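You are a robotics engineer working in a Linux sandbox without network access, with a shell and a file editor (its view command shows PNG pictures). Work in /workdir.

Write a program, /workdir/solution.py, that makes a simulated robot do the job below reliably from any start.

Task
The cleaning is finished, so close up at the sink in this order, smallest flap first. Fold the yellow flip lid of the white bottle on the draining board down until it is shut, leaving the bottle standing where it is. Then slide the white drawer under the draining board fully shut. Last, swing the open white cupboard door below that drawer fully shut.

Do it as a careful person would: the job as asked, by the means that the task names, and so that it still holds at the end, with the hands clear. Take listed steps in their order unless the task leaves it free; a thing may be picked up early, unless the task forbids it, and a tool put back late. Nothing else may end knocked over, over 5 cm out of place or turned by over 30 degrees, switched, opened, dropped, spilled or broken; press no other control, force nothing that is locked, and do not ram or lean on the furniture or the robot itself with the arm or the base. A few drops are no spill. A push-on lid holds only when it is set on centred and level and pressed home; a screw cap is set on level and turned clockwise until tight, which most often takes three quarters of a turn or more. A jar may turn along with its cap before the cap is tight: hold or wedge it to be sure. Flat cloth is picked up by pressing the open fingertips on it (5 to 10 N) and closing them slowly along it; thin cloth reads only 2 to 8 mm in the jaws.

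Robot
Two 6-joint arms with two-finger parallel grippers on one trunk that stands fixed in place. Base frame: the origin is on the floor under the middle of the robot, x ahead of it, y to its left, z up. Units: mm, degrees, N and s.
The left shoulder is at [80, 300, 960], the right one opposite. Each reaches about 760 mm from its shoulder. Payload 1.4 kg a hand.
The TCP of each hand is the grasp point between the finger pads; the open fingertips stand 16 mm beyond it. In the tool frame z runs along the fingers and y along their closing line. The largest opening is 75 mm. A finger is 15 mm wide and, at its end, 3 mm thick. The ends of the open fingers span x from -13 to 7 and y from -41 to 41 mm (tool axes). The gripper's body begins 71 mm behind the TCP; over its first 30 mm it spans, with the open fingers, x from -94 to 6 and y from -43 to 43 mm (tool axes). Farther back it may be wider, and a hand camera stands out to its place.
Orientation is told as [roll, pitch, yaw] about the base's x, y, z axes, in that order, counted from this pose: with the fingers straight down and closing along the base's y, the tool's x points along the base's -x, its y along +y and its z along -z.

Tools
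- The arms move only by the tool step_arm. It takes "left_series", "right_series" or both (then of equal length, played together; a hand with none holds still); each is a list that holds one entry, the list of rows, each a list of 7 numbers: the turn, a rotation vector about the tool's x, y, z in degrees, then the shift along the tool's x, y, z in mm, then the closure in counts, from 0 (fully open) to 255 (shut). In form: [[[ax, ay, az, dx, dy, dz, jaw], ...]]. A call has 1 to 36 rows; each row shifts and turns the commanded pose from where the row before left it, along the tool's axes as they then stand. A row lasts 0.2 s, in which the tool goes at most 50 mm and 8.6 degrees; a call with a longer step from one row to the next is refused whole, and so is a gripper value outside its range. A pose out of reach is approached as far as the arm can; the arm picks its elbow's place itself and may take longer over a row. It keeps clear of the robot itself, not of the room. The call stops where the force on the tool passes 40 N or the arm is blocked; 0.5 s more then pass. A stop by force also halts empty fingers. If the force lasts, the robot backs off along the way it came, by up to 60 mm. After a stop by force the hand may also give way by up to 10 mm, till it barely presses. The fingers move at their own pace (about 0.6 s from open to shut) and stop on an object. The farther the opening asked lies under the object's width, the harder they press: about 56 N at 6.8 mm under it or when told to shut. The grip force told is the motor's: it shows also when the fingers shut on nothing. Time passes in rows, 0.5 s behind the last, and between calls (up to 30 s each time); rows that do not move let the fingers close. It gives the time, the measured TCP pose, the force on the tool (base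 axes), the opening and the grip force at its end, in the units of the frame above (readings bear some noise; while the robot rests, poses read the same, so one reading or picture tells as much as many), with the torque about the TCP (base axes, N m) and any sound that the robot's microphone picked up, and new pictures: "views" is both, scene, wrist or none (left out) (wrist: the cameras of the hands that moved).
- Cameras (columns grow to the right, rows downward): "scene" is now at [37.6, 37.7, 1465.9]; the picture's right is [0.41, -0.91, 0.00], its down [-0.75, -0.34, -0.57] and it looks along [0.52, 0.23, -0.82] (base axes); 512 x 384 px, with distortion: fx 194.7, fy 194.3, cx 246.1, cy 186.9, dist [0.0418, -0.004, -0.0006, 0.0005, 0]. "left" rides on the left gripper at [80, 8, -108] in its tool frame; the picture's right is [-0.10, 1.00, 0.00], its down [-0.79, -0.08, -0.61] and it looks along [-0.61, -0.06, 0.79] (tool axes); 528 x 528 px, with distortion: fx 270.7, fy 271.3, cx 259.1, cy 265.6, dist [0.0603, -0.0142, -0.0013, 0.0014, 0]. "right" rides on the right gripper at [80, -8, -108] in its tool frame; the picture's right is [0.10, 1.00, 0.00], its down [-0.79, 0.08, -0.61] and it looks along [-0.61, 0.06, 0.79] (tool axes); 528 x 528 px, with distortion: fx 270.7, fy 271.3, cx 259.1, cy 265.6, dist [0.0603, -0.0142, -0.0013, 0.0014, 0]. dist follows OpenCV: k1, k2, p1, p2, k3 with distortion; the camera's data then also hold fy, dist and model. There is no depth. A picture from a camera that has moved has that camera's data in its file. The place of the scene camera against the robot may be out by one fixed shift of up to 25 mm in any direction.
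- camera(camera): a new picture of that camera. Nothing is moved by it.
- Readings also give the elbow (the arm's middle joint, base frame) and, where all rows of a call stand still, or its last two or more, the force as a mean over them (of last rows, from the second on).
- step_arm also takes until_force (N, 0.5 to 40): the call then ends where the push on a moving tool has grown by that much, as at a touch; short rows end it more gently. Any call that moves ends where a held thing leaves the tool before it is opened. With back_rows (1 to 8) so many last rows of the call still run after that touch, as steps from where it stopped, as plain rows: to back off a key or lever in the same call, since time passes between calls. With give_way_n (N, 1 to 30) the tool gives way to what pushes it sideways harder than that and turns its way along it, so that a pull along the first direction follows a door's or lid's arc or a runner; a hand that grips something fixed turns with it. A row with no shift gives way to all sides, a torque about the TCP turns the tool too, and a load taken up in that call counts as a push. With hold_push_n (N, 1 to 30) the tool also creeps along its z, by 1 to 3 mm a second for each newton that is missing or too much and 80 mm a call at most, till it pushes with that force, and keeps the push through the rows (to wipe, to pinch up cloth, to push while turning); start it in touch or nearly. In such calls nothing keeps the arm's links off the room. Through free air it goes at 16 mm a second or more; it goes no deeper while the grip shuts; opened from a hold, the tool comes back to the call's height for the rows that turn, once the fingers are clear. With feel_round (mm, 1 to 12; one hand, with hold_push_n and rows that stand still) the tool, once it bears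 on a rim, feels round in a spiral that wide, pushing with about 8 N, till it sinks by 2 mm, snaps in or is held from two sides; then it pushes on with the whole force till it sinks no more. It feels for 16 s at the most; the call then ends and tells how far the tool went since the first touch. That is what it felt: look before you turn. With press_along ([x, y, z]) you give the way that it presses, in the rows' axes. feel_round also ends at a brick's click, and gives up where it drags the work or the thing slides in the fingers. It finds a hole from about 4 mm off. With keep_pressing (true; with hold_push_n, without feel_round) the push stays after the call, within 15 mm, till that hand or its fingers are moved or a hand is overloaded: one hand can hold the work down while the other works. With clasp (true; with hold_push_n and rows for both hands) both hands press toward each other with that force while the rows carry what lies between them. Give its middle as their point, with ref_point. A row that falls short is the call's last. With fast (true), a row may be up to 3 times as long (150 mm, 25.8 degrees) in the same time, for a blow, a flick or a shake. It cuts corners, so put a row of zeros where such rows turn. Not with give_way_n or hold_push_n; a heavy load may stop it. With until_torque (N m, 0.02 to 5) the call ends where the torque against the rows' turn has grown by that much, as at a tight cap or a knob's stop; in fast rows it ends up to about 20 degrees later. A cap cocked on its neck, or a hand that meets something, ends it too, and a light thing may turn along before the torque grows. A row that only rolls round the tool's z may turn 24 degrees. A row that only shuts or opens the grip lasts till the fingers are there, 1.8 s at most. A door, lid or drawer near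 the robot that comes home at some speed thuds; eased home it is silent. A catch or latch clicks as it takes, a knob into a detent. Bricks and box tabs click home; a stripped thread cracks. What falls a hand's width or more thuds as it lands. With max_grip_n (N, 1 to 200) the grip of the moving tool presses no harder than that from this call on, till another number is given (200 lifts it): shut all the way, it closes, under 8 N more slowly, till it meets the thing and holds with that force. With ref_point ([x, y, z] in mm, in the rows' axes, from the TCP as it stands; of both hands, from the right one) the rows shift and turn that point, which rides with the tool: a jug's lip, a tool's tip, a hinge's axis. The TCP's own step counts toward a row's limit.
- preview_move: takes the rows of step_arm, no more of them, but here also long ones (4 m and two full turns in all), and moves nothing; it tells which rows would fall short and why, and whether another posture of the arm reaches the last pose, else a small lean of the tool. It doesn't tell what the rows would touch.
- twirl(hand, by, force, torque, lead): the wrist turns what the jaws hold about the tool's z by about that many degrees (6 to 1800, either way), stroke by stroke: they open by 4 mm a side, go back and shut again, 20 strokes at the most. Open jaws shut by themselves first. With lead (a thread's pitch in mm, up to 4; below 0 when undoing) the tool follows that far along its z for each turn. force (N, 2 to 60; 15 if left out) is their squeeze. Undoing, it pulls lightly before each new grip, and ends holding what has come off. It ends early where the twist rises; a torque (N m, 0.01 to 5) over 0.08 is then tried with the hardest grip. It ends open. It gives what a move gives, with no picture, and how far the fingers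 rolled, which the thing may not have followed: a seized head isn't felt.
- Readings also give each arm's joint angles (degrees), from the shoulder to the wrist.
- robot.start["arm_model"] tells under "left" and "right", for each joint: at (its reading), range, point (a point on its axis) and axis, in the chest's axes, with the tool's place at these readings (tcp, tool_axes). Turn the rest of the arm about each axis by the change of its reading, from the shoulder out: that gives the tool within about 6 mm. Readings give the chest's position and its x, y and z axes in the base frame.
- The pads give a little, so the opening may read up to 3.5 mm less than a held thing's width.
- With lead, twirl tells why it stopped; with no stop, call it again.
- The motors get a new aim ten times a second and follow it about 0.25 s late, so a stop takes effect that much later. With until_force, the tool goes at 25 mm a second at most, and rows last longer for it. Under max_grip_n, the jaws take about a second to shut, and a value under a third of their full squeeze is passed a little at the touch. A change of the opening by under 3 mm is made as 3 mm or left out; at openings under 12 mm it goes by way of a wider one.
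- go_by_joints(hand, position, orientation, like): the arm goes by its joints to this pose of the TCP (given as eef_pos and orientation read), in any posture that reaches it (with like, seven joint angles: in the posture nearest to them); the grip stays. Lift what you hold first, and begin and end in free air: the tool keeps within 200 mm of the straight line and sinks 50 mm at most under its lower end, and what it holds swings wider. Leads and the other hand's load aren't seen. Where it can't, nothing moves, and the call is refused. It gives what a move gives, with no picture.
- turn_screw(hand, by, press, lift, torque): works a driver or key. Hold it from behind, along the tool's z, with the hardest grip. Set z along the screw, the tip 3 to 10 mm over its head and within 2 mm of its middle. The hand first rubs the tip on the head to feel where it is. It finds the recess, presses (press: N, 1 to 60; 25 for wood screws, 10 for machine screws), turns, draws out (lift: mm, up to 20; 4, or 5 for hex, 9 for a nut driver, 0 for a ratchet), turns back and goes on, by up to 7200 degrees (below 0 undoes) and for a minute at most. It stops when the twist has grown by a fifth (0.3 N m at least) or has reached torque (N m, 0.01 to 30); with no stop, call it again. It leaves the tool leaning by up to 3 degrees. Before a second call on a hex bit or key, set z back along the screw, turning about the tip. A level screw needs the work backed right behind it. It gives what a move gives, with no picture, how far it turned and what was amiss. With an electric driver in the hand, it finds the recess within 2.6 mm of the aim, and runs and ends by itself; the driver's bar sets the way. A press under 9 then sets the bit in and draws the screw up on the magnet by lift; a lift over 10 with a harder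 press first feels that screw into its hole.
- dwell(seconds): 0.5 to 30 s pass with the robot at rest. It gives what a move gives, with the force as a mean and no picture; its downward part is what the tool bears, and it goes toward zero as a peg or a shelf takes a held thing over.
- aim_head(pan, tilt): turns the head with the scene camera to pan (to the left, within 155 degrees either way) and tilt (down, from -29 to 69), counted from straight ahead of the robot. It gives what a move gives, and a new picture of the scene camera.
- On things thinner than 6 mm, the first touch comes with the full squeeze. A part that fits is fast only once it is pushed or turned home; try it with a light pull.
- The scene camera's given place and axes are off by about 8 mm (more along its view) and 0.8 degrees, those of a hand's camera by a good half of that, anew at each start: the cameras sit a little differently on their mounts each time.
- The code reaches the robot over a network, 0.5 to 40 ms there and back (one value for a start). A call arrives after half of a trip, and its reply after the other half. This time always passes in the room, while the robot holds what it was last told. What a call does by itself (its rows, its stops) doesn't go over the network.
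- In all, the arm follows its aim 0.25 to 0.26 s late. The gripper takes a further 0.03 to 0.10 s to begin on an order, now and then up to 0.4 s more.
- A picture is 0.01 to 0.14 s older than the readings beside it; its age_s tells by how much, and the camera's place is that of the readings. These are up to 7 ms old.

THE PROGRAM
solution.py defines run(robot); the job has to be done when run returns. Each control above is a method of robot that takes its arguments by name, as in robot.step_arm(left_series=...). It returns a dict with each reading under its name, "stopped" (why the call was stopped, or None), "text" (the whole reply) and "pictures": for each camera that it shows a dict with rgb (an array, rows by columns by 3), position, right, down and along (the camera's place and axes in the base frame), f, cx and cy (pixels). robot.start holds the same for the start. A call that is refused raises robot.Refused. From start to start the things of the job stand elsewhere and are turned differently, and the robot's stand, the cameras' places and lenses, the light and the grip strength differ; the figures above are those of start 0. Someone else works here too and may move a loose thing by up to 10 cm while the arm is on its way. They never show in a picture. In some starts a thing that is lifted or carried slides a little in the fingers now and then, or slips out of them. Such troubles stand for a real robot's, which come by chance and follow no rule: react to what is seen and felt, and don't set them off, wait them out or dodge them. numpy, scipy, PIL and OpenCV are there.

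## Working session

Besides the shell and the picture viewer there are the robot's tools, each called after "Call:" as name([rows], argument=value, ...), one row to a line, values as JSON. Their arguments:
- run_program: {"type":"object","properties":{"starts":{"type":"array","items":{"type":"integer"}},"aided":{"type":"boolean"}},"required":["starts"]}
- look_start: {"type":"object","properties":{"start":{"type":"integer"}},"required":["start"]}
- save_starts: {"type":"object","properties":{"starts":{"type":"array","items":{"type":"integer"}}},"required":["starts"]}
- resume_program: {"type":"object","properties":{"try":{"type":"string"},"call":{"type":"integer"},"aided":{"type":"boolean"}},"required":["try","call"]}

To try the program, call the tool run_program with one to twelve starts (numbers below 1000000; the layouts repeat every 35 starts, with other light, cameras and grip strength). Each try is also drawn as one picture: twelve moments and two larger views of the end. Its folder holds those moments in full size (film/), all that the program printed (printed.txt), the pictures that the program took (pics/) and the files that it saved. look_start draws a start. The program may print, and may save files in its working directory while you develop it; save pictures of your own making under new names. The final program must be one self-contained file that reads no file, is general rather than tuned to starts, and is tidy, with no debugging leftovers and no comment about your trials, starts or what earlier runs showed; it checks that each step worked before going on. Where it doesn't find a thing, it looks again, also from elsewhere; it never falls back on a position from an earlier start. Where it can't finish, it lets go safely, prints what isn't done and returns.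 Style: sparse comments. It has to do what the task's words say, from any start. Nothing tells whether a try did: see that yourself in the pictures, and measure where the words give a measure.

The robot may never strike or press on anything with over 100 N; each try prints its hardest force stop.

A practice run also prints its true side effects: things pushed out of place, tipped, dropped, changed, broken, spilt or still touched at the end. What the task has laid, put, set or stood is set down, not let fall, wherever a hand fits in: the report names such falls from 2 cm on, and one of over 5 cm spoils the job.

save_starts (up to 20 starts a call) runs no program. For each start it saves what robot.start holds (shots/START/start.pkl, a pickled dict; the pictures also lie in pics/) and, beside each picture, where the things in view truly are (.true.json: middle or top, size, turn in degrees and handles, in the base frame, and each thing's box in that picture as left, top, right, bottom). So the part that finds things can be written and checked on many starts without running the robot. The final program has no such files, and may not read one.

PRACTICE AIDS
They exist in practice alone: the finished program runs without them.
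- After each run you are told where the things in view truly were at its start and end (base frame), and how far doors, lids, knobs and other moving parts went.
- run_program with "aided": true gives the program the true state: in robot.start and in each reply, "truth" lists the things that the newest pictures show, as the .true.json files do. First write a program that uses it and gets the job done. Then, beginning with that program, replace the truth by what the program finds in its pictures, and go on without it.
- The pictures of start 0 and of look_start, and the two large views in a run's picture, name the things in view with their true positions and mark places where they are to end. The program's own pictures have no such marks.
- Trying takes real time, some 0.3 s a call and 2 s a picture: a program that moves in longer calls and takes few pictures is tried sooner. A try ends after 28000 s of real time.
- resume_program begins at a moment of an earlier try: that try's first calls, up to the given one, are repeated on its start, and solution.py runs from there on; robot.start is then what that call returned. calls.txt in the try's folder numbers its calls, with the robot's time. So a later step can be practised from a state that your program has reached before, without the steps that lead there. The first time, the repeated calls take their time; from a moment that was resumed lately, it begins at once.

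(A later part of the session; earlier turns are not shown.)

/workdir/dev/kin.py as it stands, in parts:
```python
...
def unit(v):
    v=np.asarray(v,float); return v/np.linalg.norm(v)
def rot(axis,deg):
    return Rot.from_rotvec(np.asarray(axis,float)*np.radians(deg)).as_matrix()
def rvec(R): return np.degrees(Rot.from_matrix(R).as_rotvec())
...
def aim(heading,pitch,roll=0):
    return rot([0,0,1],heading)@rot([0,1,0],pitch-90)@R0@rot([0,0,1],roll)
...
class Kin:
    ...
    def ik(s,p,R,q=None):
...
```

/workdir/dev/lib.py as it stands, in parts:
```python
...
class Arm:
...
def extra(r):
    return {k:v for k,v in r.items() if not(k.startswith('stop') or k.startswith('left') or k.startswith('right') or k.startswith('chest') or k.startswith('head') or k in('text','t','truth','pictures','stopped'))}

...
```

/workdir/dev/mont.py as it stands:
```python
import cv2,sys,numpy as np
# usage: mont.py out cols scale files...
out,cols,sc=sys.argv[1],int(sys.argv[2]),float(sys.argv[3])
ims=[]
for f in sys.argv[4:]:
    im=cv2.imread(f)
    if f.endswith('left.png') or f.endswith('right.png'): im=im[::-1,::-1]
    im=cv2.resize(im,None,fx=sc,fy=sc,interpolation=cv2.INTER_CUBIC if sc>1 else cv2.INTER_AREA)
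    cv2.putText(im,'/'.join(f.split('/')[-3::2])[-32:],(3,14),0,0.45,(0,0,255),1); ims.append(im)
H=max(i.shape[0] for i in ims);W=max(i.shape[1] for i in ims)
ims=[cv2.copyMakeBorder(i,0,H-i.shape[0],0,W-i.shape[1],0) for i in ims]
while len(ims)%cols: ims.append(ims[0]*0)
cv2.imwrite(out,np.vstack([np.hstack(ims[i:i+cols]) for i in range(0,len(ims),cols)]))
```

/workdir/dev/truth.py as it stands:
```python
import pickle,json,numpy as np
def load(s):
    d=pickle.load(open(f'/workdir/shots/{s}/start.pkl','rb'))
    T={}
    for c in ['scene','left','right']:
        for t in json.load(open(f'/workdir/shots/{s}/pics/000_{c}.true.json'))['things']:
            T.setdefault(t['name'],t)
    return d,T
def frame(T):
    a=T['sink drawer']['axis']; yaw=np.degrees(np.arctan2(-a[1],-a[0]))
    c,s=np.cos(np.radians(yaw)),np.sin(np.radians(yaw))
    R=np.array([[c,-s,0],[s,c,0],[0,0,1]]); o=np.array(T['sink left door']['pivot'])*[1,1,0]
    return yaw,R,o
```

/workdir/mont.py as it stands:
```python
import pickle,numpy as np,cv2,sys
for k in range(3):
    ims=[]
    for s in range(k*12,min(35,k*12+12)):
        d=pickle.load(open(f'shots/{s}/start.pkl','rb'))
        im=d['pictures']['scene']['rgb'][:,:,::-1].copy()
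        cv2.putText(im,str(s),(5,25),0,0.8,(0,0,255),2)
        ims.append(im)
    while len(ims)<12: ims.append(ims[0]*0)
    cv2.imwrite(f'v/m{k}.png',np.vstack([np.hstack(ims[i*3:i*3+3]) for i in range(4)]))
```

View /workdir/runs/007_start26/film.png

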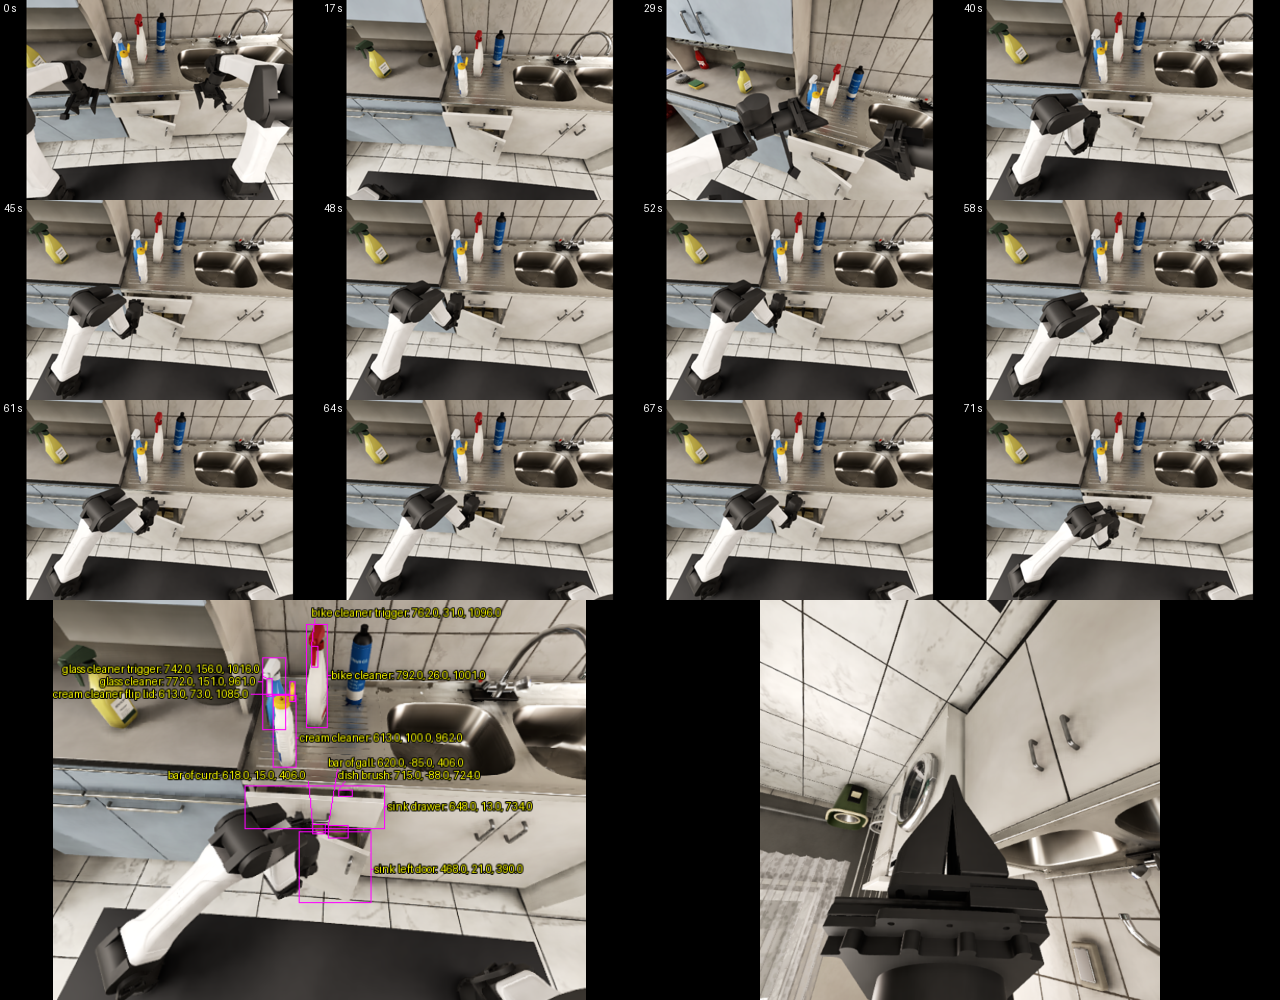

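```bash
cd /workdir; P=runs/007_start26/pics; python3 dev/mont.py v/a.png 2 1.5 $P/012_scene.png $P/013_right.png $P/009_scene.png $P/018_left.png
cat > solution.py <<'E'
import sys
sys.path.insert(0,'/workdir/dev')
from lib import *
import truth
def run(robot):
    d,T=truth.load(26); yaw,S,o=truth.frame(T)
    a=Arm(robot,'left',d); a.jaw=255
    R=aim(0,20); a.cp,a.cR=o+[-130,-90,770],R
    rows=a.rows([(o+[-170,-160,770],R),(o+[-170,-160,630],R)])
    for z in [770,735,700,665,630]: print(z,a.kin.ik(o+[-170,-160,z],R,a.q))
    r=robot.preview_move(left_series=[rows]); print(r['text']); print({k:v for k,v in r.items() if k!='text'})
    r=robot.step_arm(left_series=[rows]); print(r['text'][:300],'...',r['text'][-600:]); print(r['stopped'],extra(r))
E
```

```text
(no output)
```

Call:
resume_program(try="runs/007_start26", call=25)

```text
start 26: the program ran to its end; ended at 54 s after 2 calls; force stops 1, the hardest at 40 N; side effects: none; picture: runs/008_start26/film.png
truly, at the start (base frame, mm): cream cleaner flip lid middle [613.0, 73.0, 1085.0], turned to 100.0 degrees (shut 0.0, open 150.0); sink drawer middle [630.0, 13.0, 734.0], slid to 60.0 (shut 0.0, open 334.0); sink left door middle [468.0, 21.0, 390.0], turned to 20.0 degrees (shut 0.0, open 95.0); cream cleaner middle [613.0, 100.0, 962.0], turned -180.0 degrees; dish brush middle [695.0, -88.0, 724.0], turned -180.0 degrees; dresser right drawer middle [695.0, 509.0, 750.0], slid to 0.0 (shut 0.0, open 322.0); glass cleaner trigger middle [742.0, 156.0, 1016.0], turned to -0.0 degrees (shut 0.0, open 22.0); glass cleaner middle [772.0, 151.0, 961.0], turned -100.0 degrees; sink middle door middle [537.0, -393.0, 467.0], turned to 0.0 degrees (shut 0.0, open 95.0)
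truly, at the end (base frame, mm): cream cleaner flip lid middle [613.0, 73.0, 1085.0], turned to 100.0 degrees (shut 0.0, open 150.0); sink drawer middle [690.0, 13.0, 734.0], slid to -0.0 (shut 0.0, open 334.0); sink left door middle [468.0, 21.0, 390.0], turned to 20.0 degrees (shut 0.0, open 95.0); cream cleaner middle [613.0, 100.0, 962.0], turned -180.0 degrees; bar of curd middle [618.0, 15.0, 406.0], turned -83.0 degrees
truly, parts that move: cream cleaner flip lid turns from 0 (shut) to 150 (open) degrees: 100 at the start, 100 to 100 on the way, 100 at the end; sink drawer slides from 0 (shut) to 334 (open) mm: 60 at the start, 0 to 60 on the way, -0 at the end; sink left door turns from 0 (shut) to 95 (open) degrees: 20 at the start, 20 to 20 on the way, 20 at the end; dresser right drawer slides from 0 (shut) to 322 (open) mm: 0 at the start, 0 to 0 on the way, 0 at the end; glass cleaner trigger turns from 0 (shut) to 22 (open) degrees: -0 at the start, -0 to -0 on the way, -0 at the end; sink middle door turns from 0 (shut) to 95 (open) degrees: 0 at the start, 0 to 0 on the way, 0 at the end; bike cleaner trigger turns from 0 (shut) to 22 (open) degrees: -0 at the start, -0 to -0 on the way, -0 at the end
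770 [ 57.4  41.1 143.9 -61.  142.4  28.2]
735 [ 57.4  50.9 141.3 -68.1 142.4  28.2]
700 [ 57.4  60.2 137.5 -73.7 142.4  28.2]
665 [ 57.4  69.1 132.6 -77.6 142.3  28.2]
630 [ 57.4  77.4 126.9 -80.2 142.3  28.1]
left hand would fall short: row 4, 5, 6, 7 (row 4: the arm would meet the robot's body; short by 29.0 mm and 0.0 degrees; no clear posture reaches the last pose from here; it does with the tool turned by [0.0, 15.0, 0.0] degrees about the base axes)
{'stopped': None, 'left hand would fall short': "row 4, 5, 6, 7 (row 4: the arm would meet the robot's body; short by 29.0 mm and 0.0 degrees; no clear posture reaches the last pose from here; it does with the tool turned by [0.0, 15.0, 0.0] degrees about the base axes)", 'pictures': {}}
t: 54.1
left_eef_pos: [358.9, 52.8, 765.9]
left_orientation: [-1.7, -70.5, 1.0]
left_contact_force: [-0.5, 3.3, 3.3]
left_torque: [-0.02, -0.02, -0.09]
left_width: 0.0
left_gripper_force: 0.2
left_joint angles: [57.3, 42.9, 0.0, 144.4, -64.6, 141.9, 27.3]
left_elbow: [168.0, 132.1, 1153.1]
left hand ...  4 (row 4: the arm would meet the robot's body; short by 30.0 mm and 0.0 degrees)
right_eef_pos: [154.3, -502.2, 1001.7]
right_orientation: [0.0, -25.5, -64.5]
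right_contact_force: [0.2, 0.9, -0.4]
right_torque: [0.0, -0.01, -0.01]
right_width: 0.0
right_gripper_force: 41.6
right_joint angles: [-65.1, -24.7, 0.0, 119.9, 59.3, 89.7, -0.5]
right_elbow: [22.0, -218.0, 1199.9]
left joints allow a turn about the tool's z of: [20.0, 0.0]
chest position: [-0.0, -0.1, 960.0]
chest axes: [[1.0, 0.0, 0.0], [0.0, 1.0, 0.0], [0.0, 0.0, 1.0]]
head pan, tilt: [5.1, 54.9]
stops so far: 1, the hardest at 40 N
None {}
```

View /workdir/v/a.png

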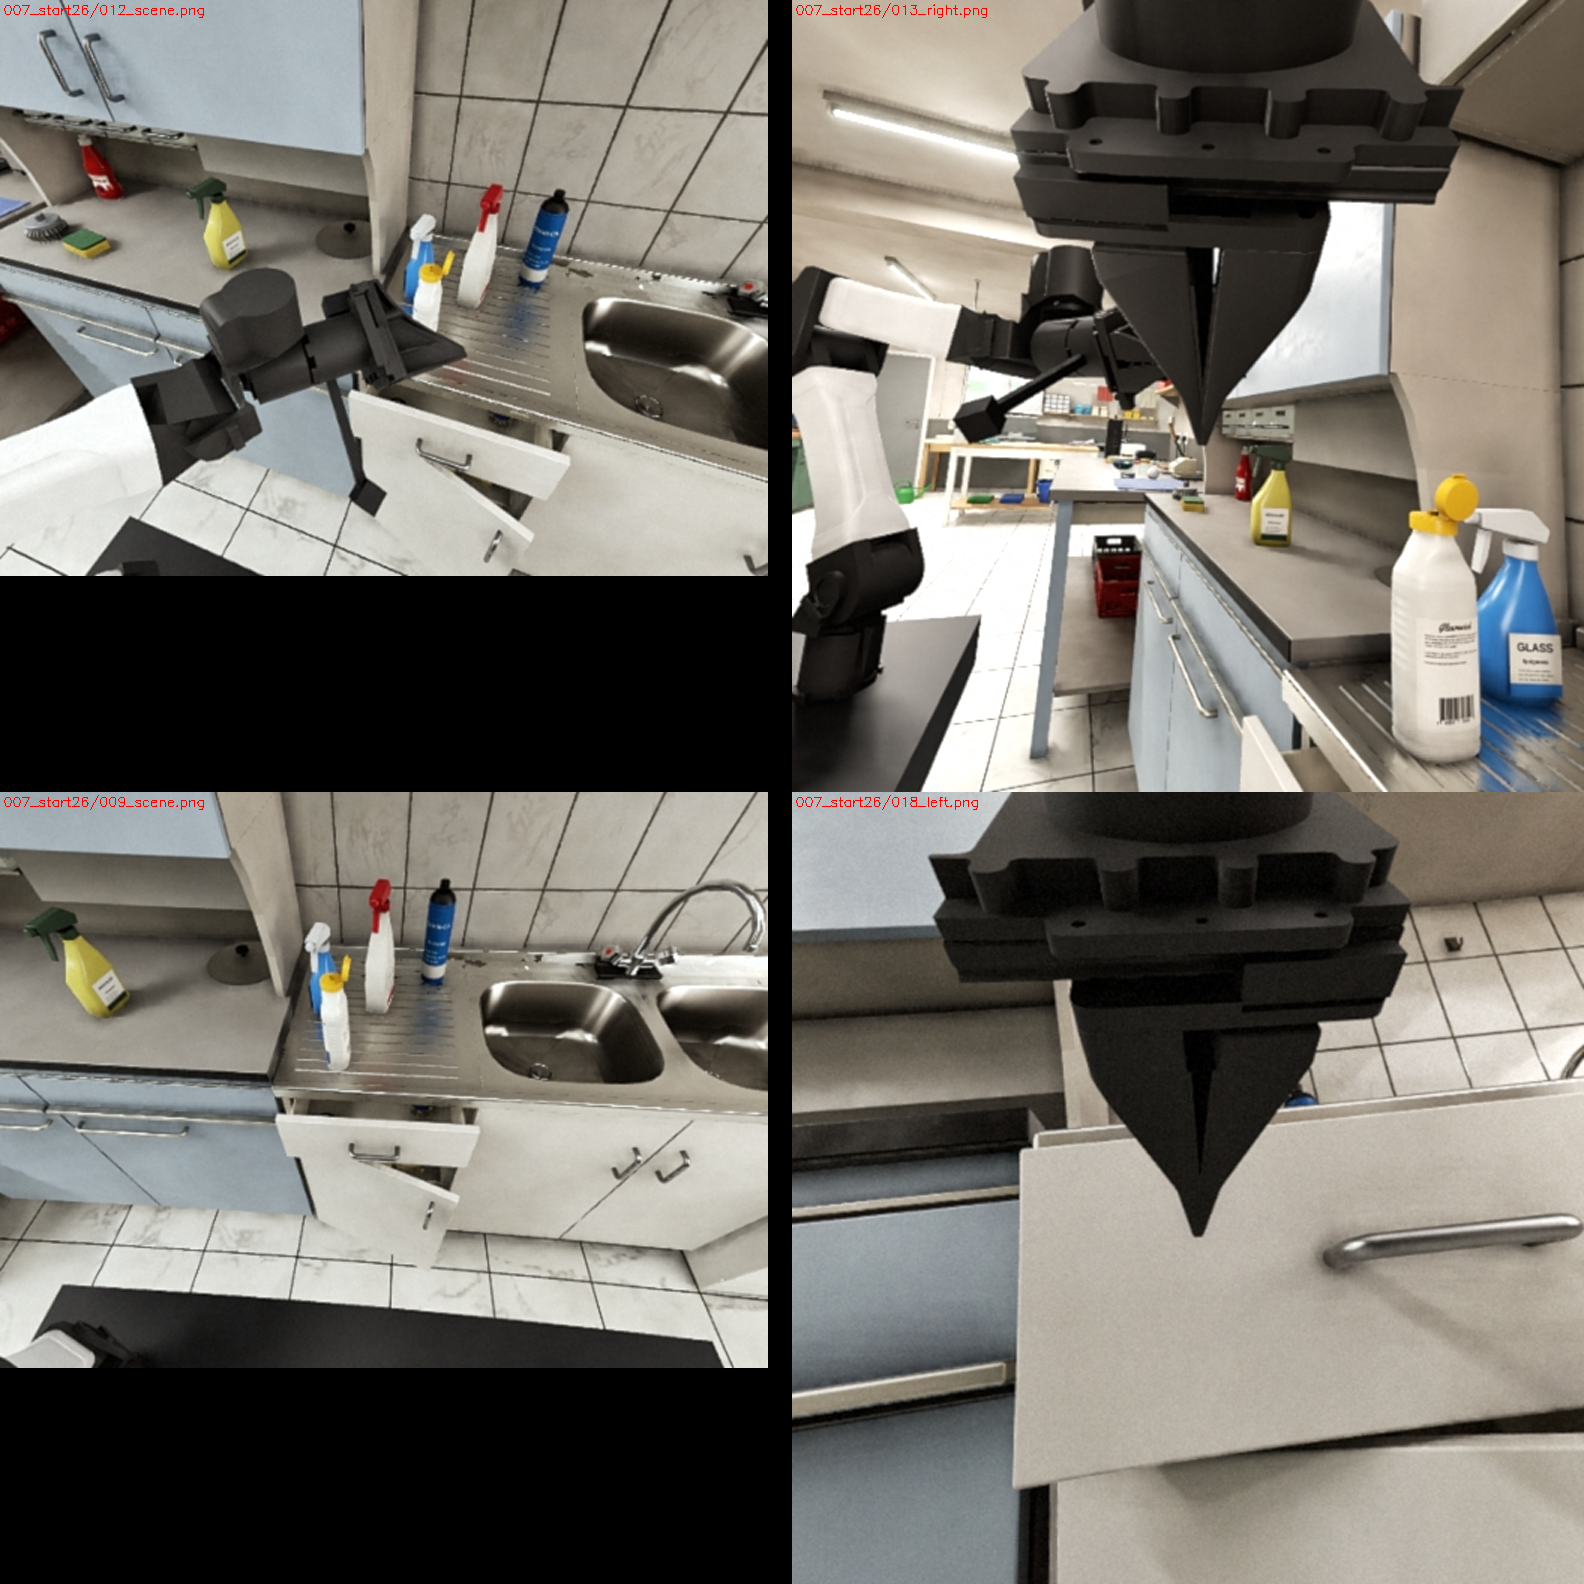

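```bash
cd /workdir; cat > dev/vis.py <<'E'
import cv2, numpy as np
from kin import *
class View:
    def __init__(s,pic):
        s.rgb=np.ascontiguousarray(pic['rgb'],np.uint8)
        s.pos=np.array(pic['position'],float)
        s.R=Rot.from_matrix(np.array([pic['right'],pic['down'],pic['along']],float).T).as_matrix()
        s.K=np.array([[pic['f'],0,pic['cx']],[0,pic.get('fy',pic['f']),pic['cy']],[0,0,1.]])
        s.dist=np.array(pic.get('dist',[0]*5),float)
        s.gray=cv2.cvtColor(s.rgb,cv2.COLOR_RGB2GRAY)
    def project(s,P):
        c=(np.asarray(P,float)-s.pos)@s.R
        z=np.maximum(c[...,2],1e-3); x=c[...,0]/z; y=c[...,1]/z
        r2=np.minimum(x*x+y*y,4); k1,k2,p1,p2,k3=s.dist
        g=1+r2*(k1+r2*(k2+r2*k3))
        xd=x*g+2*p1*x*y+p2*(r2+2*x*x); yd=y*g+p1*(r2+2*y*y)+2*p2*x*y
        return np.stack([xd*s.K[0,0]+s.K[0,2],yd*s.K[1,1]+s.K[1,2]],-1)
    def rays(s,px):
        n=cv2.undistortPoints(np.asarray(px,float).reshape(-1,1,2),s.K,s.dist).reshape(-1,2)
        d=np.c_[n,np.ones(len(n))]@s.R.T
        return d/np.linalg.norm(d,axis=1,keepdims=True)
    def on_plane(s,px,n,off):
        d=s.rays(px); n=np.asarray(n,float)
        return s.pos+d*((off-s.pos@n)/(d@n))[:,None]
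    def lines(s):
        big=cv2.resize(s.gray,None,fx=2,fy=2,interpolation=cv2.INTER_CUBIC)
        seg=cv2.createLineSegmentDetector(cv2.LSD_REFINE_STD,0.7).detect(big)[0].reshape(-1,4)/2-0.25
        L=np.hypot(*(seg[:,:2]-seg[:,2:]).T); seg,L=seg[L>10],L[L>10]
        n=np.cross(s.rays(seg[:,:2]),s.rays(seg[:,2:]))
        return n/np.linalg.norm(n,axis=1,keepdims=True),L,seg
def room_axes(n,L,yaw=None,tol=(3,2,1.2,0.8,0.6,0.5)):
    if yaw is None:
        ys=np.arange(-45,45,1.)
        def sc(y):
            e=np.abs(n@rot([0,0,1],y)[:,:2]).min(1); return (L*np.exp(-(e/0.025)**2)*(np.abs(n[:,2])>0.06)).sum()
        yaw=ys[np.argmax([sc(y) for y in ys])]
    M=rot([0,0,1],yaw)
    for t in np.radians(tol):
        for _ in range(3):
            e=n@M; k=np.abs(e).argmin(1); r=e[np.arange(len(n)),k]
            w=np.minimum(L,60)**1.5/(1+(r/t)**2)**2
            J=np.cross(M.T[k],n)
            d=np.linalg.solve((J.T*w)@J+1e-3*np.eye(3),-(J.T*w)@r)
            M=rot(np.degrees(d),1)@M
    return M
def load_pic(path):
    import json
    p=json.load(open(path[:-4]+'.json')); p['rgb']=cv2.imread(path)[:,:,::-1]; return p
E
cat > dev/rect.py <<'E'
from vis import *; import truth
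np.set_printoptions(precision=2,suppress=True)
fr=[];top=[];errs=[];caps=[]
for s in range(35):
    d,T=truth.load(s); yaw,S,o=truth.frame(T)
    v=View(d['pictures']['scene']); n,L,seg=v.lines(); M=room_axes(n,L)
    y=np.degrees(np.arctan2(M[1,0],M[0,0])); k=round((yaw-y)/90); M=M@rot([0,0,1],90*k)
    e=rvec(S@M.T); errs.append(e); v.R=S@M.T@v.R
    if s<6: print(s,e)
    V,Z=np.meshgrid(np.arange(300,-1300,-1.),np.arange(950,0,-1.))
    px=v.project(np.stack([V*0,V,Z],-1)@S.T+o).astype('f4'); fr.append(cv2.remap(v.rgb,px[...,0],px[...,1],cv2.INTER_LINEAR))
    V,U=np.meshgrid(np.arange(300,-1300,-1.),np.arange(600,-100,-1.))
    px=v.project(np.stack([U,V,V*0+859],-1)@S.T+o).astype('f4'); top.append(cv2.remap(v.rgb,px[...,0],px[...,1],cv2.INTER_LINEAR))
print(np.mean(errs,0),np.std(errs,0),np.abs(errs).max(0))
im=np.vstack([np.percentile(top,65,axis=0),np.percentile(fr,65,axis=0)]).astype('u1')[:,:,::-1].copy()
for v in range(200,-1300,-100): cv2.putText(im,str(v),(300-v,12),0,0.4,(0,0,255)); cv2.line(im,(300-v,0),(300-v,25),(0,0,255))
for u in range(500,-100,-100): cv2.putText(im,str(u),(0,600-u),0,0.4,(0,0,255)); cv2.line(im,(0,600-u),(30,600-u),(0,0,255))
for z in range(900,0,-100): cv2.putText(im,str(z),(0,1650-z),0,0.4,(0,0,255)); cv2.line(im,(0,1650-z),(30,1650-z),(0,0,255))
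cv2.imwrite('/workdir/v/a.png',im)
v=View(load_pic('/workdir/runs/007_start26/pics/009_scene.png'))
for z in [880,893,905]: print(v.on_plane([[41,330],[475,366]],[0,0,1],z))
E
cd dev; python3 rect.py
```

```text
0 [-0.53  0.25  0.32]
1 [0.44 0.55 0.45]
2 [0.25 0.92 0.58]
3 [ 0.74 -0.23  0.48]
4 [-0.6  -0.61  0.15]
5 [-0.37 -0.23  1.22]
[-0.1  -0.05 -0.04] [0.48 0.48 0.56] [1.38 1.09 1.82]
[[ 140.61  429.66  880.  ]
 [ 157.21 -405.93  880.  ]]
[[ 138.71  420.47  893.  ]
 [ 154.94 -396.87  893.  ]]
[[ 136.95  411.98  905.  ]
 [ 152.85 -388.5   905.  ]]
```

View /workdir/v/a.png

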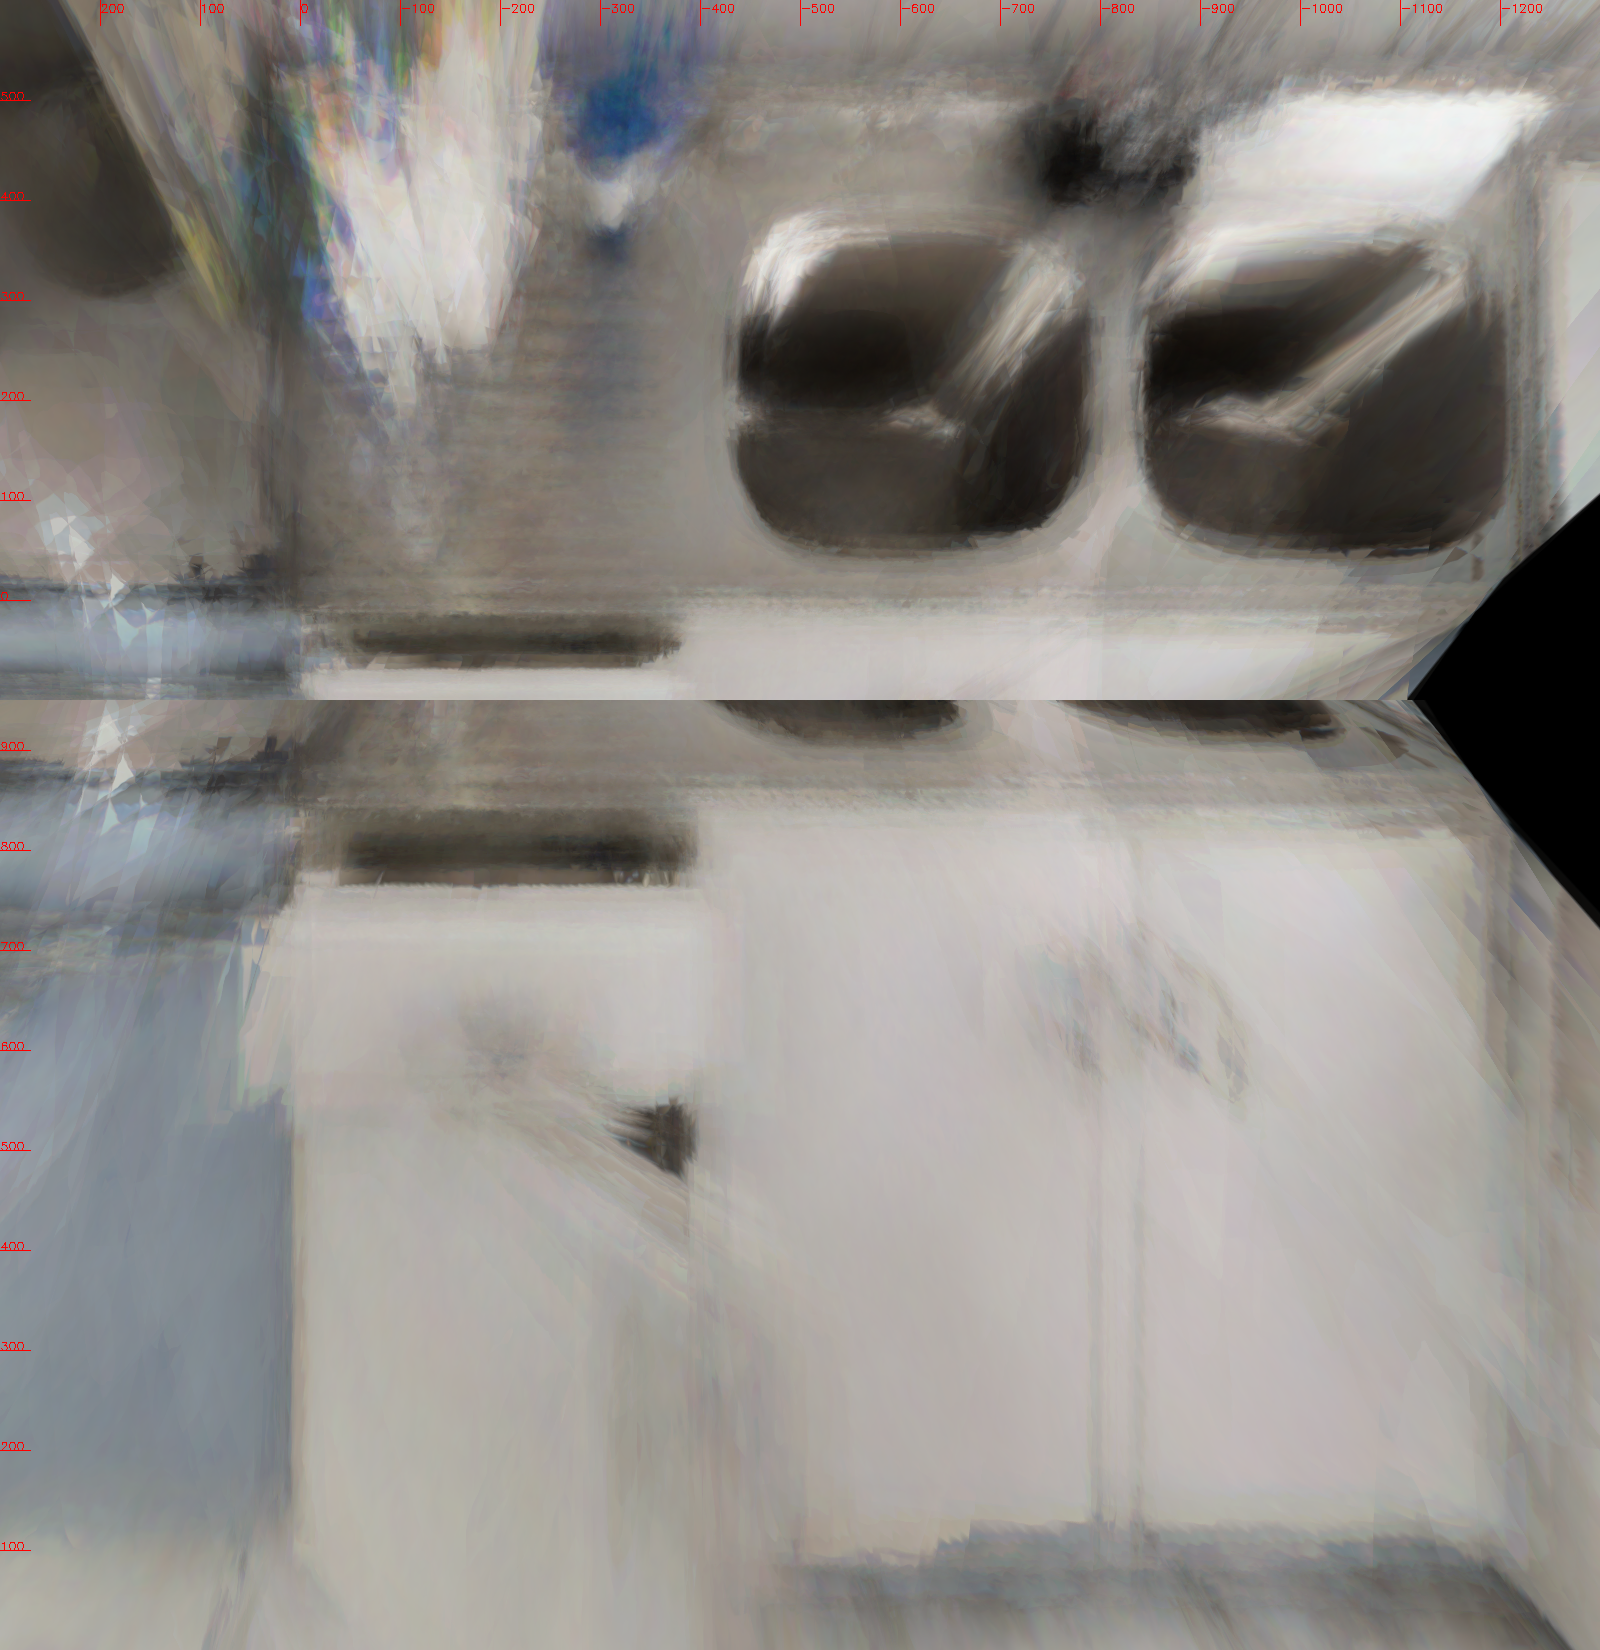

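```bash
cd /workdir; cat > dev/p_base.py <<'E'
"""Shuts the bottle's flip lid, then the drawer, then the cupboard door of the sink unit.

Lengths are in mm, angles in degrees. The unit's frame has its origin on the floor under the
door's hinge, with x into the unit, y to the left along its front and z up.
"""
import itertools

import cv2
import numpy as np
from scipy.optimize import least_squares
from scipy.spatial.transform import Rotation

X, Y, Z = np.eye(3)
FINGERS_DOWN = np.diag([-1.0, 1.0, -1.0])
SHUT = 255
TIP = np.array([-3.0, 0.0, 16.0])
STIFFNESS = np.array([80.0, 80.0, 80.0, 10.0, 10.0, 10.0])  # of the joints, N m/rad
HAND_BALLS = np.array(
    [[-3, 0, 9, 8], [-7, 0, -10, 14], [-16, 0, -35, 24], [-30, 0, -60, 34],
     *[[x, y, -86, 19] for x in (-82, -44, -6) for y in (-32, 32)],
     [-44, 0, -125, 36], [-44, 0, -165, 40], [40, 0, -140, 16], [88, 0, -120, 32]], float)

BOARD_Z = 859.0
PANEL_WIDTH = 400.0
DRAWER_Z = (680.0, 824.0)
DOOR_Z = (105.0, 675.0)
CAP_TOP = BOARD_Z + 205.0


class Failed(Exception):
    pass


def turn(axis, degrees):
    """Rotation matrices about a unit axis, one for each angle."""
    k = np.cross(np.eye(3), axis)
    t = np.radians(degrees)[..., None, None]
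    return np.eye(3) + np.sin(t) * k + (1 - np.cos(t)) * (k @ k)


def rotvec(R):
    flat = Rotation.from_matrix(R.reshape(-1, 3, 3)).as_rotvec(degrees=True)
    return flat.reshape(R.shape[:-1])


def from_rotvec(degrees):
    return Rotation.from_rotvec(degrees, degrees=True).as_matrix()


def apply(R, v):
    return (R @ np.asarray(v, float)[..., None])[..., 0]


def bearing(v):
    return np.degrees(np.arctan2(v[..., 1], v[..., 0]))


def wrap(degrees):
    return (degrees + 180) % 360 - 180


def pointing(heading, dip, roll=0.0):
    """Tool axes with the fingers along a heading, dipped below the level."""
    return turn(Z, heading) @ turn(Y, np.subtract(dip, 90)) @ FINGERS_DOWN @ turn(Z, roll)


def box(low, high, R=np.eye(3), origin=np.zeros(3)):
    low, high = np.array(low, float), np.array(high, float)
    return origin + R @ (low + high) / 2, R, (high - low) / 2


ROBOT_BODY = [box([-150, -415, 865], [152, 415, 895]), box([-90, -90, 0], [90, 90, 870]),
              box([-60, -50, 890], [50, 50, 1400]), box([-110, -110, 1370], [110, 110, 1550])]

E
cat > dev/p_arm.py <<'E'

class Arm:
    """Kinematics and motion of one arm."""

    def __init__(self, robot, hand):
        model = robot.start["arm_model"][hand]
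        chest = np.array(robot.start["chest position"])
        self.robot, self.hand = robot, hand
        self.moving = [i for i, (low, high) in enumerate(model["range"]) if high > low]
        self.at, span, points, axes = (
            np.array(model[key])[self.moving] for key in ("at", "range", "point", "axis"))
        self.low = span[:, 0] + [10, 10, 22, 5, 15, 8]
        self.high = span[:, 1] - [10, 15, 8, 5, 15, 8]
        self.points = points + chest
        self.axes = axes / np.linalg.norm(axes, axis=1, keepdims=True)
        self.tcp = np.array(model["tcp"]) + chest
        self.tool = Rotation.from_matrix(np.array(model["tool_axes"]).T).as_matrix()
        self.read(robot.start)
        self.aim = self.p, self.R

    def read(self, reply):
        self.reply = reply
        self.p = np.array(reply[f"{self.hand}_eef_pos"])
        rpy = reply[f"{self.hand}_orientation"]
        self.R = Rotation.from_euler("xyz", rpy, degrees=True).as_matrix() @ FINGERS_DOWN
        self.q = np.array(reply[f"{self.hand}_joint angles"])[self.moving]
        self.force = np.array(reply[f"{self.hand}_contact_force"])
        self.tip = self.p + self.R @ TIP

    def fk(self, q):
        """TCP, tool axes, and a point and the axis of each joint."""
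        R = np.broadcast_to(np.eye(3), q.shape[:-1] + (3, 3))
        shift, points, axes = 0.0, [], []
        for i in range(6):
            points.append(R @ self.points[i] + shift)
            axes.append(R @ self.axes[i])
            R = R @ turn(self.axes[i], q[..., i] - self.at[i])
            shift = points[-1] - R @ self.points[i]
        return R @ self.tcp + shift, R @ self.tool, np.stack(points, -2), np.stack(axes, -2)

    def ik(self, p, R):
        """Joint angles for the poses, and whether each is reached."""
        shape = np.broadcast_shapes(p.shape[:-1], R.shape[:-2])
        q = np.tile([0.0, 30, 100, 0, 90, 0], shape + (1,))
        wrist = p + apply(R, [-44, 0, -166])
        q[..., 0] = bearing(wrist - self.points[0]) * self.axes[0, 2]
        for _ in range(30):
            tcp, tool, points, axes = self.fk(q)
            miss = np.concatenate([p - tcp, 200 * np.radians(rotvec(R @ tool.mT))], -1)
            reached = np.linalg.norm(miss, axis=-1) < 0.5
            if reached.all():
                break
            Jt = np.concatenate([np.cross(axes, tcp[..., None, :] - points), 200 * axes], -1)
            step = np.degrees(np.linalg.solve(Jt @ Jt.mT + 50 * np.eye(6), Jt @ miss[..., None]))
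            step = step[..., 0] / np.maximum(1, np.abs(step).max(-2) / 25)
            q = np.clip(q + step, self.low, self.high)
        return q, reached

    def give(self, q, force):
        """Joint offsets that make the fingertips bear on something with that force."""
        tcp, tool, points, axes = self.fk(q)
        levers = np.cross(axes, (tcp + apply(tool, TIP))[..., None, :] - points) / 1000
        return np.degrees(apply(levers, force) / STIFFNESS)

    def balls(self, q):
        """Centres and radii of balls that cover the arm, fingertips first."""
        tcp, tool, points, _ = self.fk(q)
        hand = tcp[..., None, :] + HAND_BALLS[:, :3] @ tool.mT
        links = [(1, 0.6, 42), (1, 0.8, 45), (2, 0, 55), (2, 0.25, 60), (2, 0.5, 50),
                 (2, 0.75, 45), (3, 0, 45), (4, 0, 45)]
        arm = np.stack([points[..., i, :] * (1 - t) + points[..., i + 1, :] * t
                        for i, t, _ in links], -2)
        return np.concatenate([hand, arm], -2), np.r_[HAND_BALLS[:, 3], [r for *_, r in links]]

    def clearance(self, q, boxes, skip=0):
        centres, radii = self.balls(q)
        centres, radii = centres[..., skip:, :], radii[skip:]
        gap = np.full(q.shape[:-1], np.inf)
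        for middle, R, half in boxes:
            out = np.abs((centres - middle) @ R) - half
            away = np.linalg.norm(np.maximum(out, 0), axis=-1) + np.minimum(out.max(-1), 0)
            gap = np.minimum(gap, (away - radii).min(-1))
        return gap

    def route(self, goal, boxes):
        """A short joint path to the goal with room to spare, or None."""
        boxes = boxes + ROBOT_BODY
        ends = self.clearance(np.array([self.q, goal]), boxes)
        t = np.linspace(0, 1, 25)[:, None]
        rng = np.random.default_rng(0)
        best, best_cost = None, np.inf
        middle = np.array([self.q + (goal - self.q) * k for k in (1 / 3, 2 / 3)])
        for spread in (25, 25, 15, 10, 6):
            vias = middle + rng.normal(0, spread, (150, 2, 6)) * rng.uniform(0, 2, (150, 1, 1))
            vias[0] = middle
            vias = np.clip(vias, self.low, self.high)
            paths = ((1 - t) ** 3 * self.q + 3 * t * (1 - t) ** 2 * vias[:, :1]
                     + 3 * t ** 2 * (1 - t) * vias[:, 1:] + t ** 3 * goal)
            hops = np.linalg.norm(np.diff(self.fk(paths)[0], axis=1), axis=-1)
            gone = np.pad(hops.cumsum(1), ((0, 0), (1, 0)))
            wanted = np.minimum(ends[0] - 3 + gone / 5, ends[1] - 3 + (gone[:, -1:] - gone) / 5)
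            gaps = self.clearance(paths, boxes)
            tight = np.maximum(np.minimum(wanted, 50) - gaps, 0).max(1)
            cost = np.linalg.norm(np.diff(paths, axis=1), axis=-1).sum(1) + 15 * tight
            i = cost.argmin()
            if cost[i] < best_cost:
                best_cost, middle = cost[i], vias[i]
                best = paths[i] if gaps[i].min() > min(ends.min() - 6, 20) else None
            if i == 0 and tight[0] == 0:
                break
        return best

    def rows(self, poses, step, swing):
        """Rows of even pace that lead the commanded pose through the poses."""
        p = np.array([self.aim[0]] + [pose[0] for pose in poses])
        R = np.array([self.aim[1]] + [pose[1] for pose in poses])
        turns = rotvec(R[:-1].mT @ R[1:])
        pace = np.maximum(np.linalg.norm(np.diff(p, axis=0), axis=1) / step,
                          np.linalg.norm(turns, axis=1) / swing) + 1e-6
        marks = np.r_[0, pace.cumsum()]
        rows, (p0, R0) = [], self.aim
        for mark in np.linspace(0, marks[-1], int(marks[-1]) + 2)[1:]:
            i = min(np.searchsorted(marks, mark), len(pace)) - 1
            t = (mark - marks[i]) / pace[i]
            p1, R1 = p[i] + t * (p[i + 1] - p[i]), R[i] @ from_rotvec(t * turns[i])
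            rows.append([*rotvec(R0.T @ R1).tolist(), *((p1 - p0) @ R0).tolist(), SHUT])
            p0, R0 = p1, R1
        return rows

    def passable(self, poses):
        rows = self.rows(poses, 60, 10)
        return not any("would fall short" in key for key in
                       self.robot.preview_move(**{f"{self.hand}_series": [rows]}))

    def move(self, poses, step=35.0, swing=7.0, rest=0, **options):
        """Runs through the poses; False where the arm was stopped or fell short."""
        rows = self.rows(poses, step, swing) + [[0] * 6 + [SHUT]] * rest
        self.heard = ""
        for first in range(0, len(rows), 36):
            series = {f"{self.hand}_series": [rows[first:first + 36]]}
            self.read(self.robot.step_arm(**series, **options))
            self.heard += str(self.reply.get("heard", ""))
            if self.reply["stopped"] or any("short" in key for key in self.reply):
                self.aim = self.p, self.R
                return False
        self.aim = poses[-1]
        return True

    def poses(self, path):
        return list(zip(*self.fk(np.asarray(path))[:2]))

    def travel(self, goal, boxes):
        path = self.route(goal, boxes)
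        if path is None or not self.passable(self.poses(path[1:])):
            return False
        return self.move(self.poses(path[1:]))

    def stowed(self):
        """Folded and swung outward, out of the head's view."""
        return np.array([-60.0, -25, 120, 60, 90, 0])

E
cat > dev/p_unit.py <<'E'

class Unit:
    """The sink unit: its place, and how far its drawer and door stand open."""

    def __init__(self, origin, yaw, drawer=0.0, door=0.0):
        self.origin, self.yaw, self.R = np.array(origin, float), yaw, turn(Z, yaw)
        self.drawer, self.door = drawer, door

    def to_base(self, local):
        return np.asarray(local, float) @ self.R.T + self.origin

    def to_local(self, point):
        return (point - self.origin) @ self.R

    def boxes(self, drawer=None, door=None):
        drawer = self.drawer if drawer is None else drawer
        door = self.door if door is None else door
        fixed, hinged = (self.R, self.origin), (self.R @ turn(Z, -door), self.origin)
        return [box([0, -2000, 0], [600, 0, BOARD_Z], *fixed),
                box([-6, -2000, DRAWER_Z[1]], [600, 0, BOARD_Z + 5], *fixed),
                box([-5, 0, 0], [600, 1500, 905], *fixed),
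                box([200, 0, 0], [600, 1500, 2000], *fixed),
                box([-35, -2000, 620], [0, -740, 790], *fixed),
                box([-drawer, -PANEL_WIDTH, DRAWER_Z[0]], [50, 0, DRAWER_Z[1]], *fixed),
                box([-drawer - 35, -255, 744], [0, -141, 760], *fixed),
                box([0, -PANEL_WIDTH, DOOR_Z[0]], [18, 0, DOOR_Z[1]], *hinged),
                box([-35, -361, 518], [0, -345, 632], *hinged)]

    def bottles(self, cap):
        """Room for the bottle, and for whatever stands behind it on the board."""
        x, y, _ = self.to_local(cap)
        return [box([-42, -42, -210], [42, 42, 48], self.R, cap),
                box([x + 90, -1300, 0], [600, 0, 1160], self.R, self.origin)]


class Panel:
    """The drawer or the door, as something to push shut."""

    def __init__(self, unit, name):
        self.unit, self.name = unit, name
        if name == "drawer":
            self.spots = list(itertools.product((-65, -90, -305, -335), (735, 760, 780)))
        else:
            self.spots = list(itertools.product((-170, -210, -250, -290), (560, 600, 630)))

    def opening(self):
        return getattr(self.unit, self.name)

    def place(self, spots, opening):
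        """Points on the face, the way they move as it shuts, and the heading of that way."""
        local = np.insert(np.asarray(spots, float), 0, 0, axis=-1)
        if self.name == "drawer":
            return self.unit.to_base(local - opening * X), self.unit.R @ X, self.unit.yaw
        swing = turn(Z, -opening)
        return self.unit.to_base(local @ swing.T), self.unit.R @ swing @ X, self.unit.yaw - opening

    def pose(self, choice, opening, standoff):
        """Tool poses for choices of (y, z, heading, dip, roll)."""
        point, way, heading = self.place(choice[..., :2], opening)
        R = pointing((heading + self.unit.yaw) / 2 + choice[..., 2], choice[..., 3], choice[..., 4])
        return point - standoff * way - apply(R, TIP), R

    def plans(self, arms, extra):
        """Ways to push, best first: stiff at the wrist, with room around the hand."""
        full, found = self.opening(), []
        stages = [(0, -20), (full, STANDOFF), (0, 0), (full / 2, 0), (full, 0)]
        for arm in arms:
            choices = np.array([(*spot, *tool) for spot, tool in itertools.product(
                self.spots, itertools.product(range(-45, 46, 15), range(0, 51, 10), (-80, -40, 0, 40, 80)))], float)
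            gap, cost = np.full(len(choices), np.inf), np.zeros(len(choices))
            for opening, standoff in stages:
                q, good = arm.ik(*self.pose(choices, opening, standoff))
                gap = np.minimum(gap, arm.clearance(q, ROBOT_BODY) - 10)
                if standoff >= 0:
                    boxes = self.unit.boxes(**{self.name: opening}) + extra
                    gap = np.minimum(gap, arm.clearance(q, boxes, skip=4))
                    good &= arm.clearance(q, boxes, skip=2) > 3
                give = arm.give(q, 10 * self.place(choices[:, :2], opening)[1])
                cost = np.maximum(cost, np.linalg.norm(give[:, 3:], axis=1))
                good &= gap > 10
                choices, gap, cost = choices[good], gap[good], cost[good]
                if not len(choices):
                    break
            cost += 0.4 * np.maximum(45 - gap, 0) + np.abs(choices[:, 4]) / 80
            found += [(c, g, arm, choice) for c, g, choice in zip(cost, gap, choices)]
        return sorted(found, key=lambda plan: plan[0])

STANDOFF = 55.0
E
cat > dev/build.sh <<'E'
cd /workdir/dev; cat p_base.py p_arm.py p_unit.py $(ls p_vis.py p_job.py 2>/dev/null) > sol.py
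E
cat > dev/tplan.py <<'E'
from sol import *; import truth,time,sys
np.set_printoptions(precision=0,suppress=True,linewidth=200)
class Rb: pass
seen=set()
for s in range(35):
    d,T=truth.load(s); yaw,S,o=truth.frame(T)
    if (yaw,*o) in seen: continue
    seen.add((yaw,*o))
    rb=Rb(); rb.start=d; arms=[Arm(rb,h) for h in ('left','right')]
    u=Unit(o,yaw,60,20)
    for a in arms: a.q=a.stowed()
    for name in ('drawer','door'):
        t=time.time(); P=Panel(u,name); pl=P.plans(arms,[]); t1=time.time()-t
        if not pl: print(s,name,'NONE'); continue
        c,g,a,ch=pl[0]; q,ok=a.ik(*P.pose(ch,P.opening(),STANDOFF)); path=a.route(q,u.boxes())
        print(s,round(yaw),name,len(pl),f'cost {c:.1f} gap {g:.0f}',a.hand,ch,q,'route',None if path is None else a.clearance(path,u.boxes()+ROBOT_BODY).min().round(),f'{t1:.1f}s {time.time()-t-t1:.1f}s')
        u.drawer=0
E
sh dev/build.sh; cd dev; python3 tplan.py
```

```text
0 45 drawer 646 cost 4.0 gap 47 right [-335.  780.  -15.   10.   80.] [ 36.  65. 112. -77.  96.  81.] route 54.0 0.8s 0.1s
0 45 door 215 cost 4.4 gap 45 left [-210.  630.    0.   20.   80.] [ 49.  77. 105. -20. 159.  -8.] route 50.0 0.7s 0.4s
1 -45 drawer 889 cost 2.6 gap 47 left [-65. 760. -15.   0.  40.] [  8.  75.  97. -83.  38. -40.] route 54.0 0.9s 0.1s
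1 -45 door 130 cost 14.5 gap 30 right [-290.  630.   30.   20.  -40.] [ 56.  82.  76.  -2. 158.  25.] route 40.0 0.6s 0.4s
2 0 drawer 909 cost 3.7 gap 47 left [-335.  780.  -15.   10.   80.] [ 39.  65. 109. -73. 114. -75.] route 54.0 0.9s 0.5s
2 0 door 184 cost 8.9 gap 46 left [-170.  600.  -15.   30.   80.] [  8.  84. 108. -70.  75. -89.] route 50.0 0.6s 0.2s
3 45 drawer 290 cost 2.6 gap 47 left [-335.  780.  -15.   10.   80.] [ 41.  63. 104. -48. 159. -53.] route 54.0 0.8s 0.4s
3 45 door 178 cost 5.0 gap 45 left [-290.  630.    0.   20.   40.] [ 43.  74. 109. -32. 157.  19.] route 51.0 0.7s 0.4s
7 45 drawer 527 cost 4.6 gap 44 right [-335.  780.   15.   10.  -80.] [ 49.  64. 113. -77.  79. -82.] route 50.0 0.8s 0.2s
7 45 door 111 cost 10.2 gap 36 left [-290.  630.    0.   30.   80.] [ 51.  70. 112.  -9. 150.   3.] route 46.0 0.6s 0.5s
8 45 drawer 436 cost 4.6 gap 45 left [-335.  760.  -15.   20.   80.] [ 47.  49. 126. -26. 156. -23.] route 52.0 0.7s 0.4s
8 45 door 54 cost 13.8 gap 30 left [-290.  630.   15.   20.   40.] [ 51.  74. 105.  30. 157.  81.] route 44.0 0.6s 0.4s
9 0 drawer 590 cost 8.3 gap 39 right [-305.  780.  -15.   20.    0.] [ 60.  46. 111. -13. 155.  52.] route 50.0 0.9s 0.4s
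9 0 door 76 cost 14.3 gap 36 left [-210.  600.  -15.   40.   80.] [ 35.  79. 134. -83.  98. -73.] route 47.0 0.8s 0.4s
13 0 drawer 695 cost 6.2 gap 45 right [-90. 780. -15.  20.  40.] [ 66.  60.  80.  17. 158. 106.] route 52.0 1.0s 0.4s
13 0 door 107 cost 14.5 gap 35 left [-170.  600.  -15.   40.   80.] [ 43.  76. 124. -69. 104. -68.] route 48.0 0.8s 0.4s
15 0 drawer 919 cost 5.0 gap 45 left [-305.  780.   15.   10.   40.] [ 60.  63.  91. -31. 162.  -8.] route 50.0 1.0s 0.4s
15 0 door 239 cost 11.7 gap 37 left [-210.  600.  -15.   30.   80.] [ 38.  85. 119. -83. 101. -73.] route 50.0 0.8s 0.4s
23 0 drawer 952 cost 4.0 gap 49 right [-90. 780. -15.  10.   0.] [ 60.  62.  90. -27. 162.  34.] route 54.0 0.9s 0.4s
23 0 door 284 cost 13.0 gap 30 right [-290.  600.  -15.   20.   40.] [ 50.  80. 112. -47. 155.  92.] route 40.0 0.7s 0.4s
24 -45 drawer 551 cost 4.0 gap 48 left [-305.  780.   15.   10.  -80.] [ 38.  65. 112. -77.  98.  81.] route 51.0 0.7s 0.4s
24 -45 door 13 cost 17.4 gap 23 right [-290.  630.   30.   20.    0.] [ 48.  83.  75. -17. 154.  48.] route 42.0 0.5s 0.4s
28 0 drawer 824 cost 5.2 gap 49 right [-305.  780.    0.   20.  -80.] [ 59.  60.  96. -31. 144. -50.] route 52.0 0.9s 0.4s
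28 0 door 135 cost 10.8 gap 40 left [-290.  600.   15.   30.  -80.] [ 38.  85. 126. -83. 126. 105.] route 50.0 0.7s 0.4s
```

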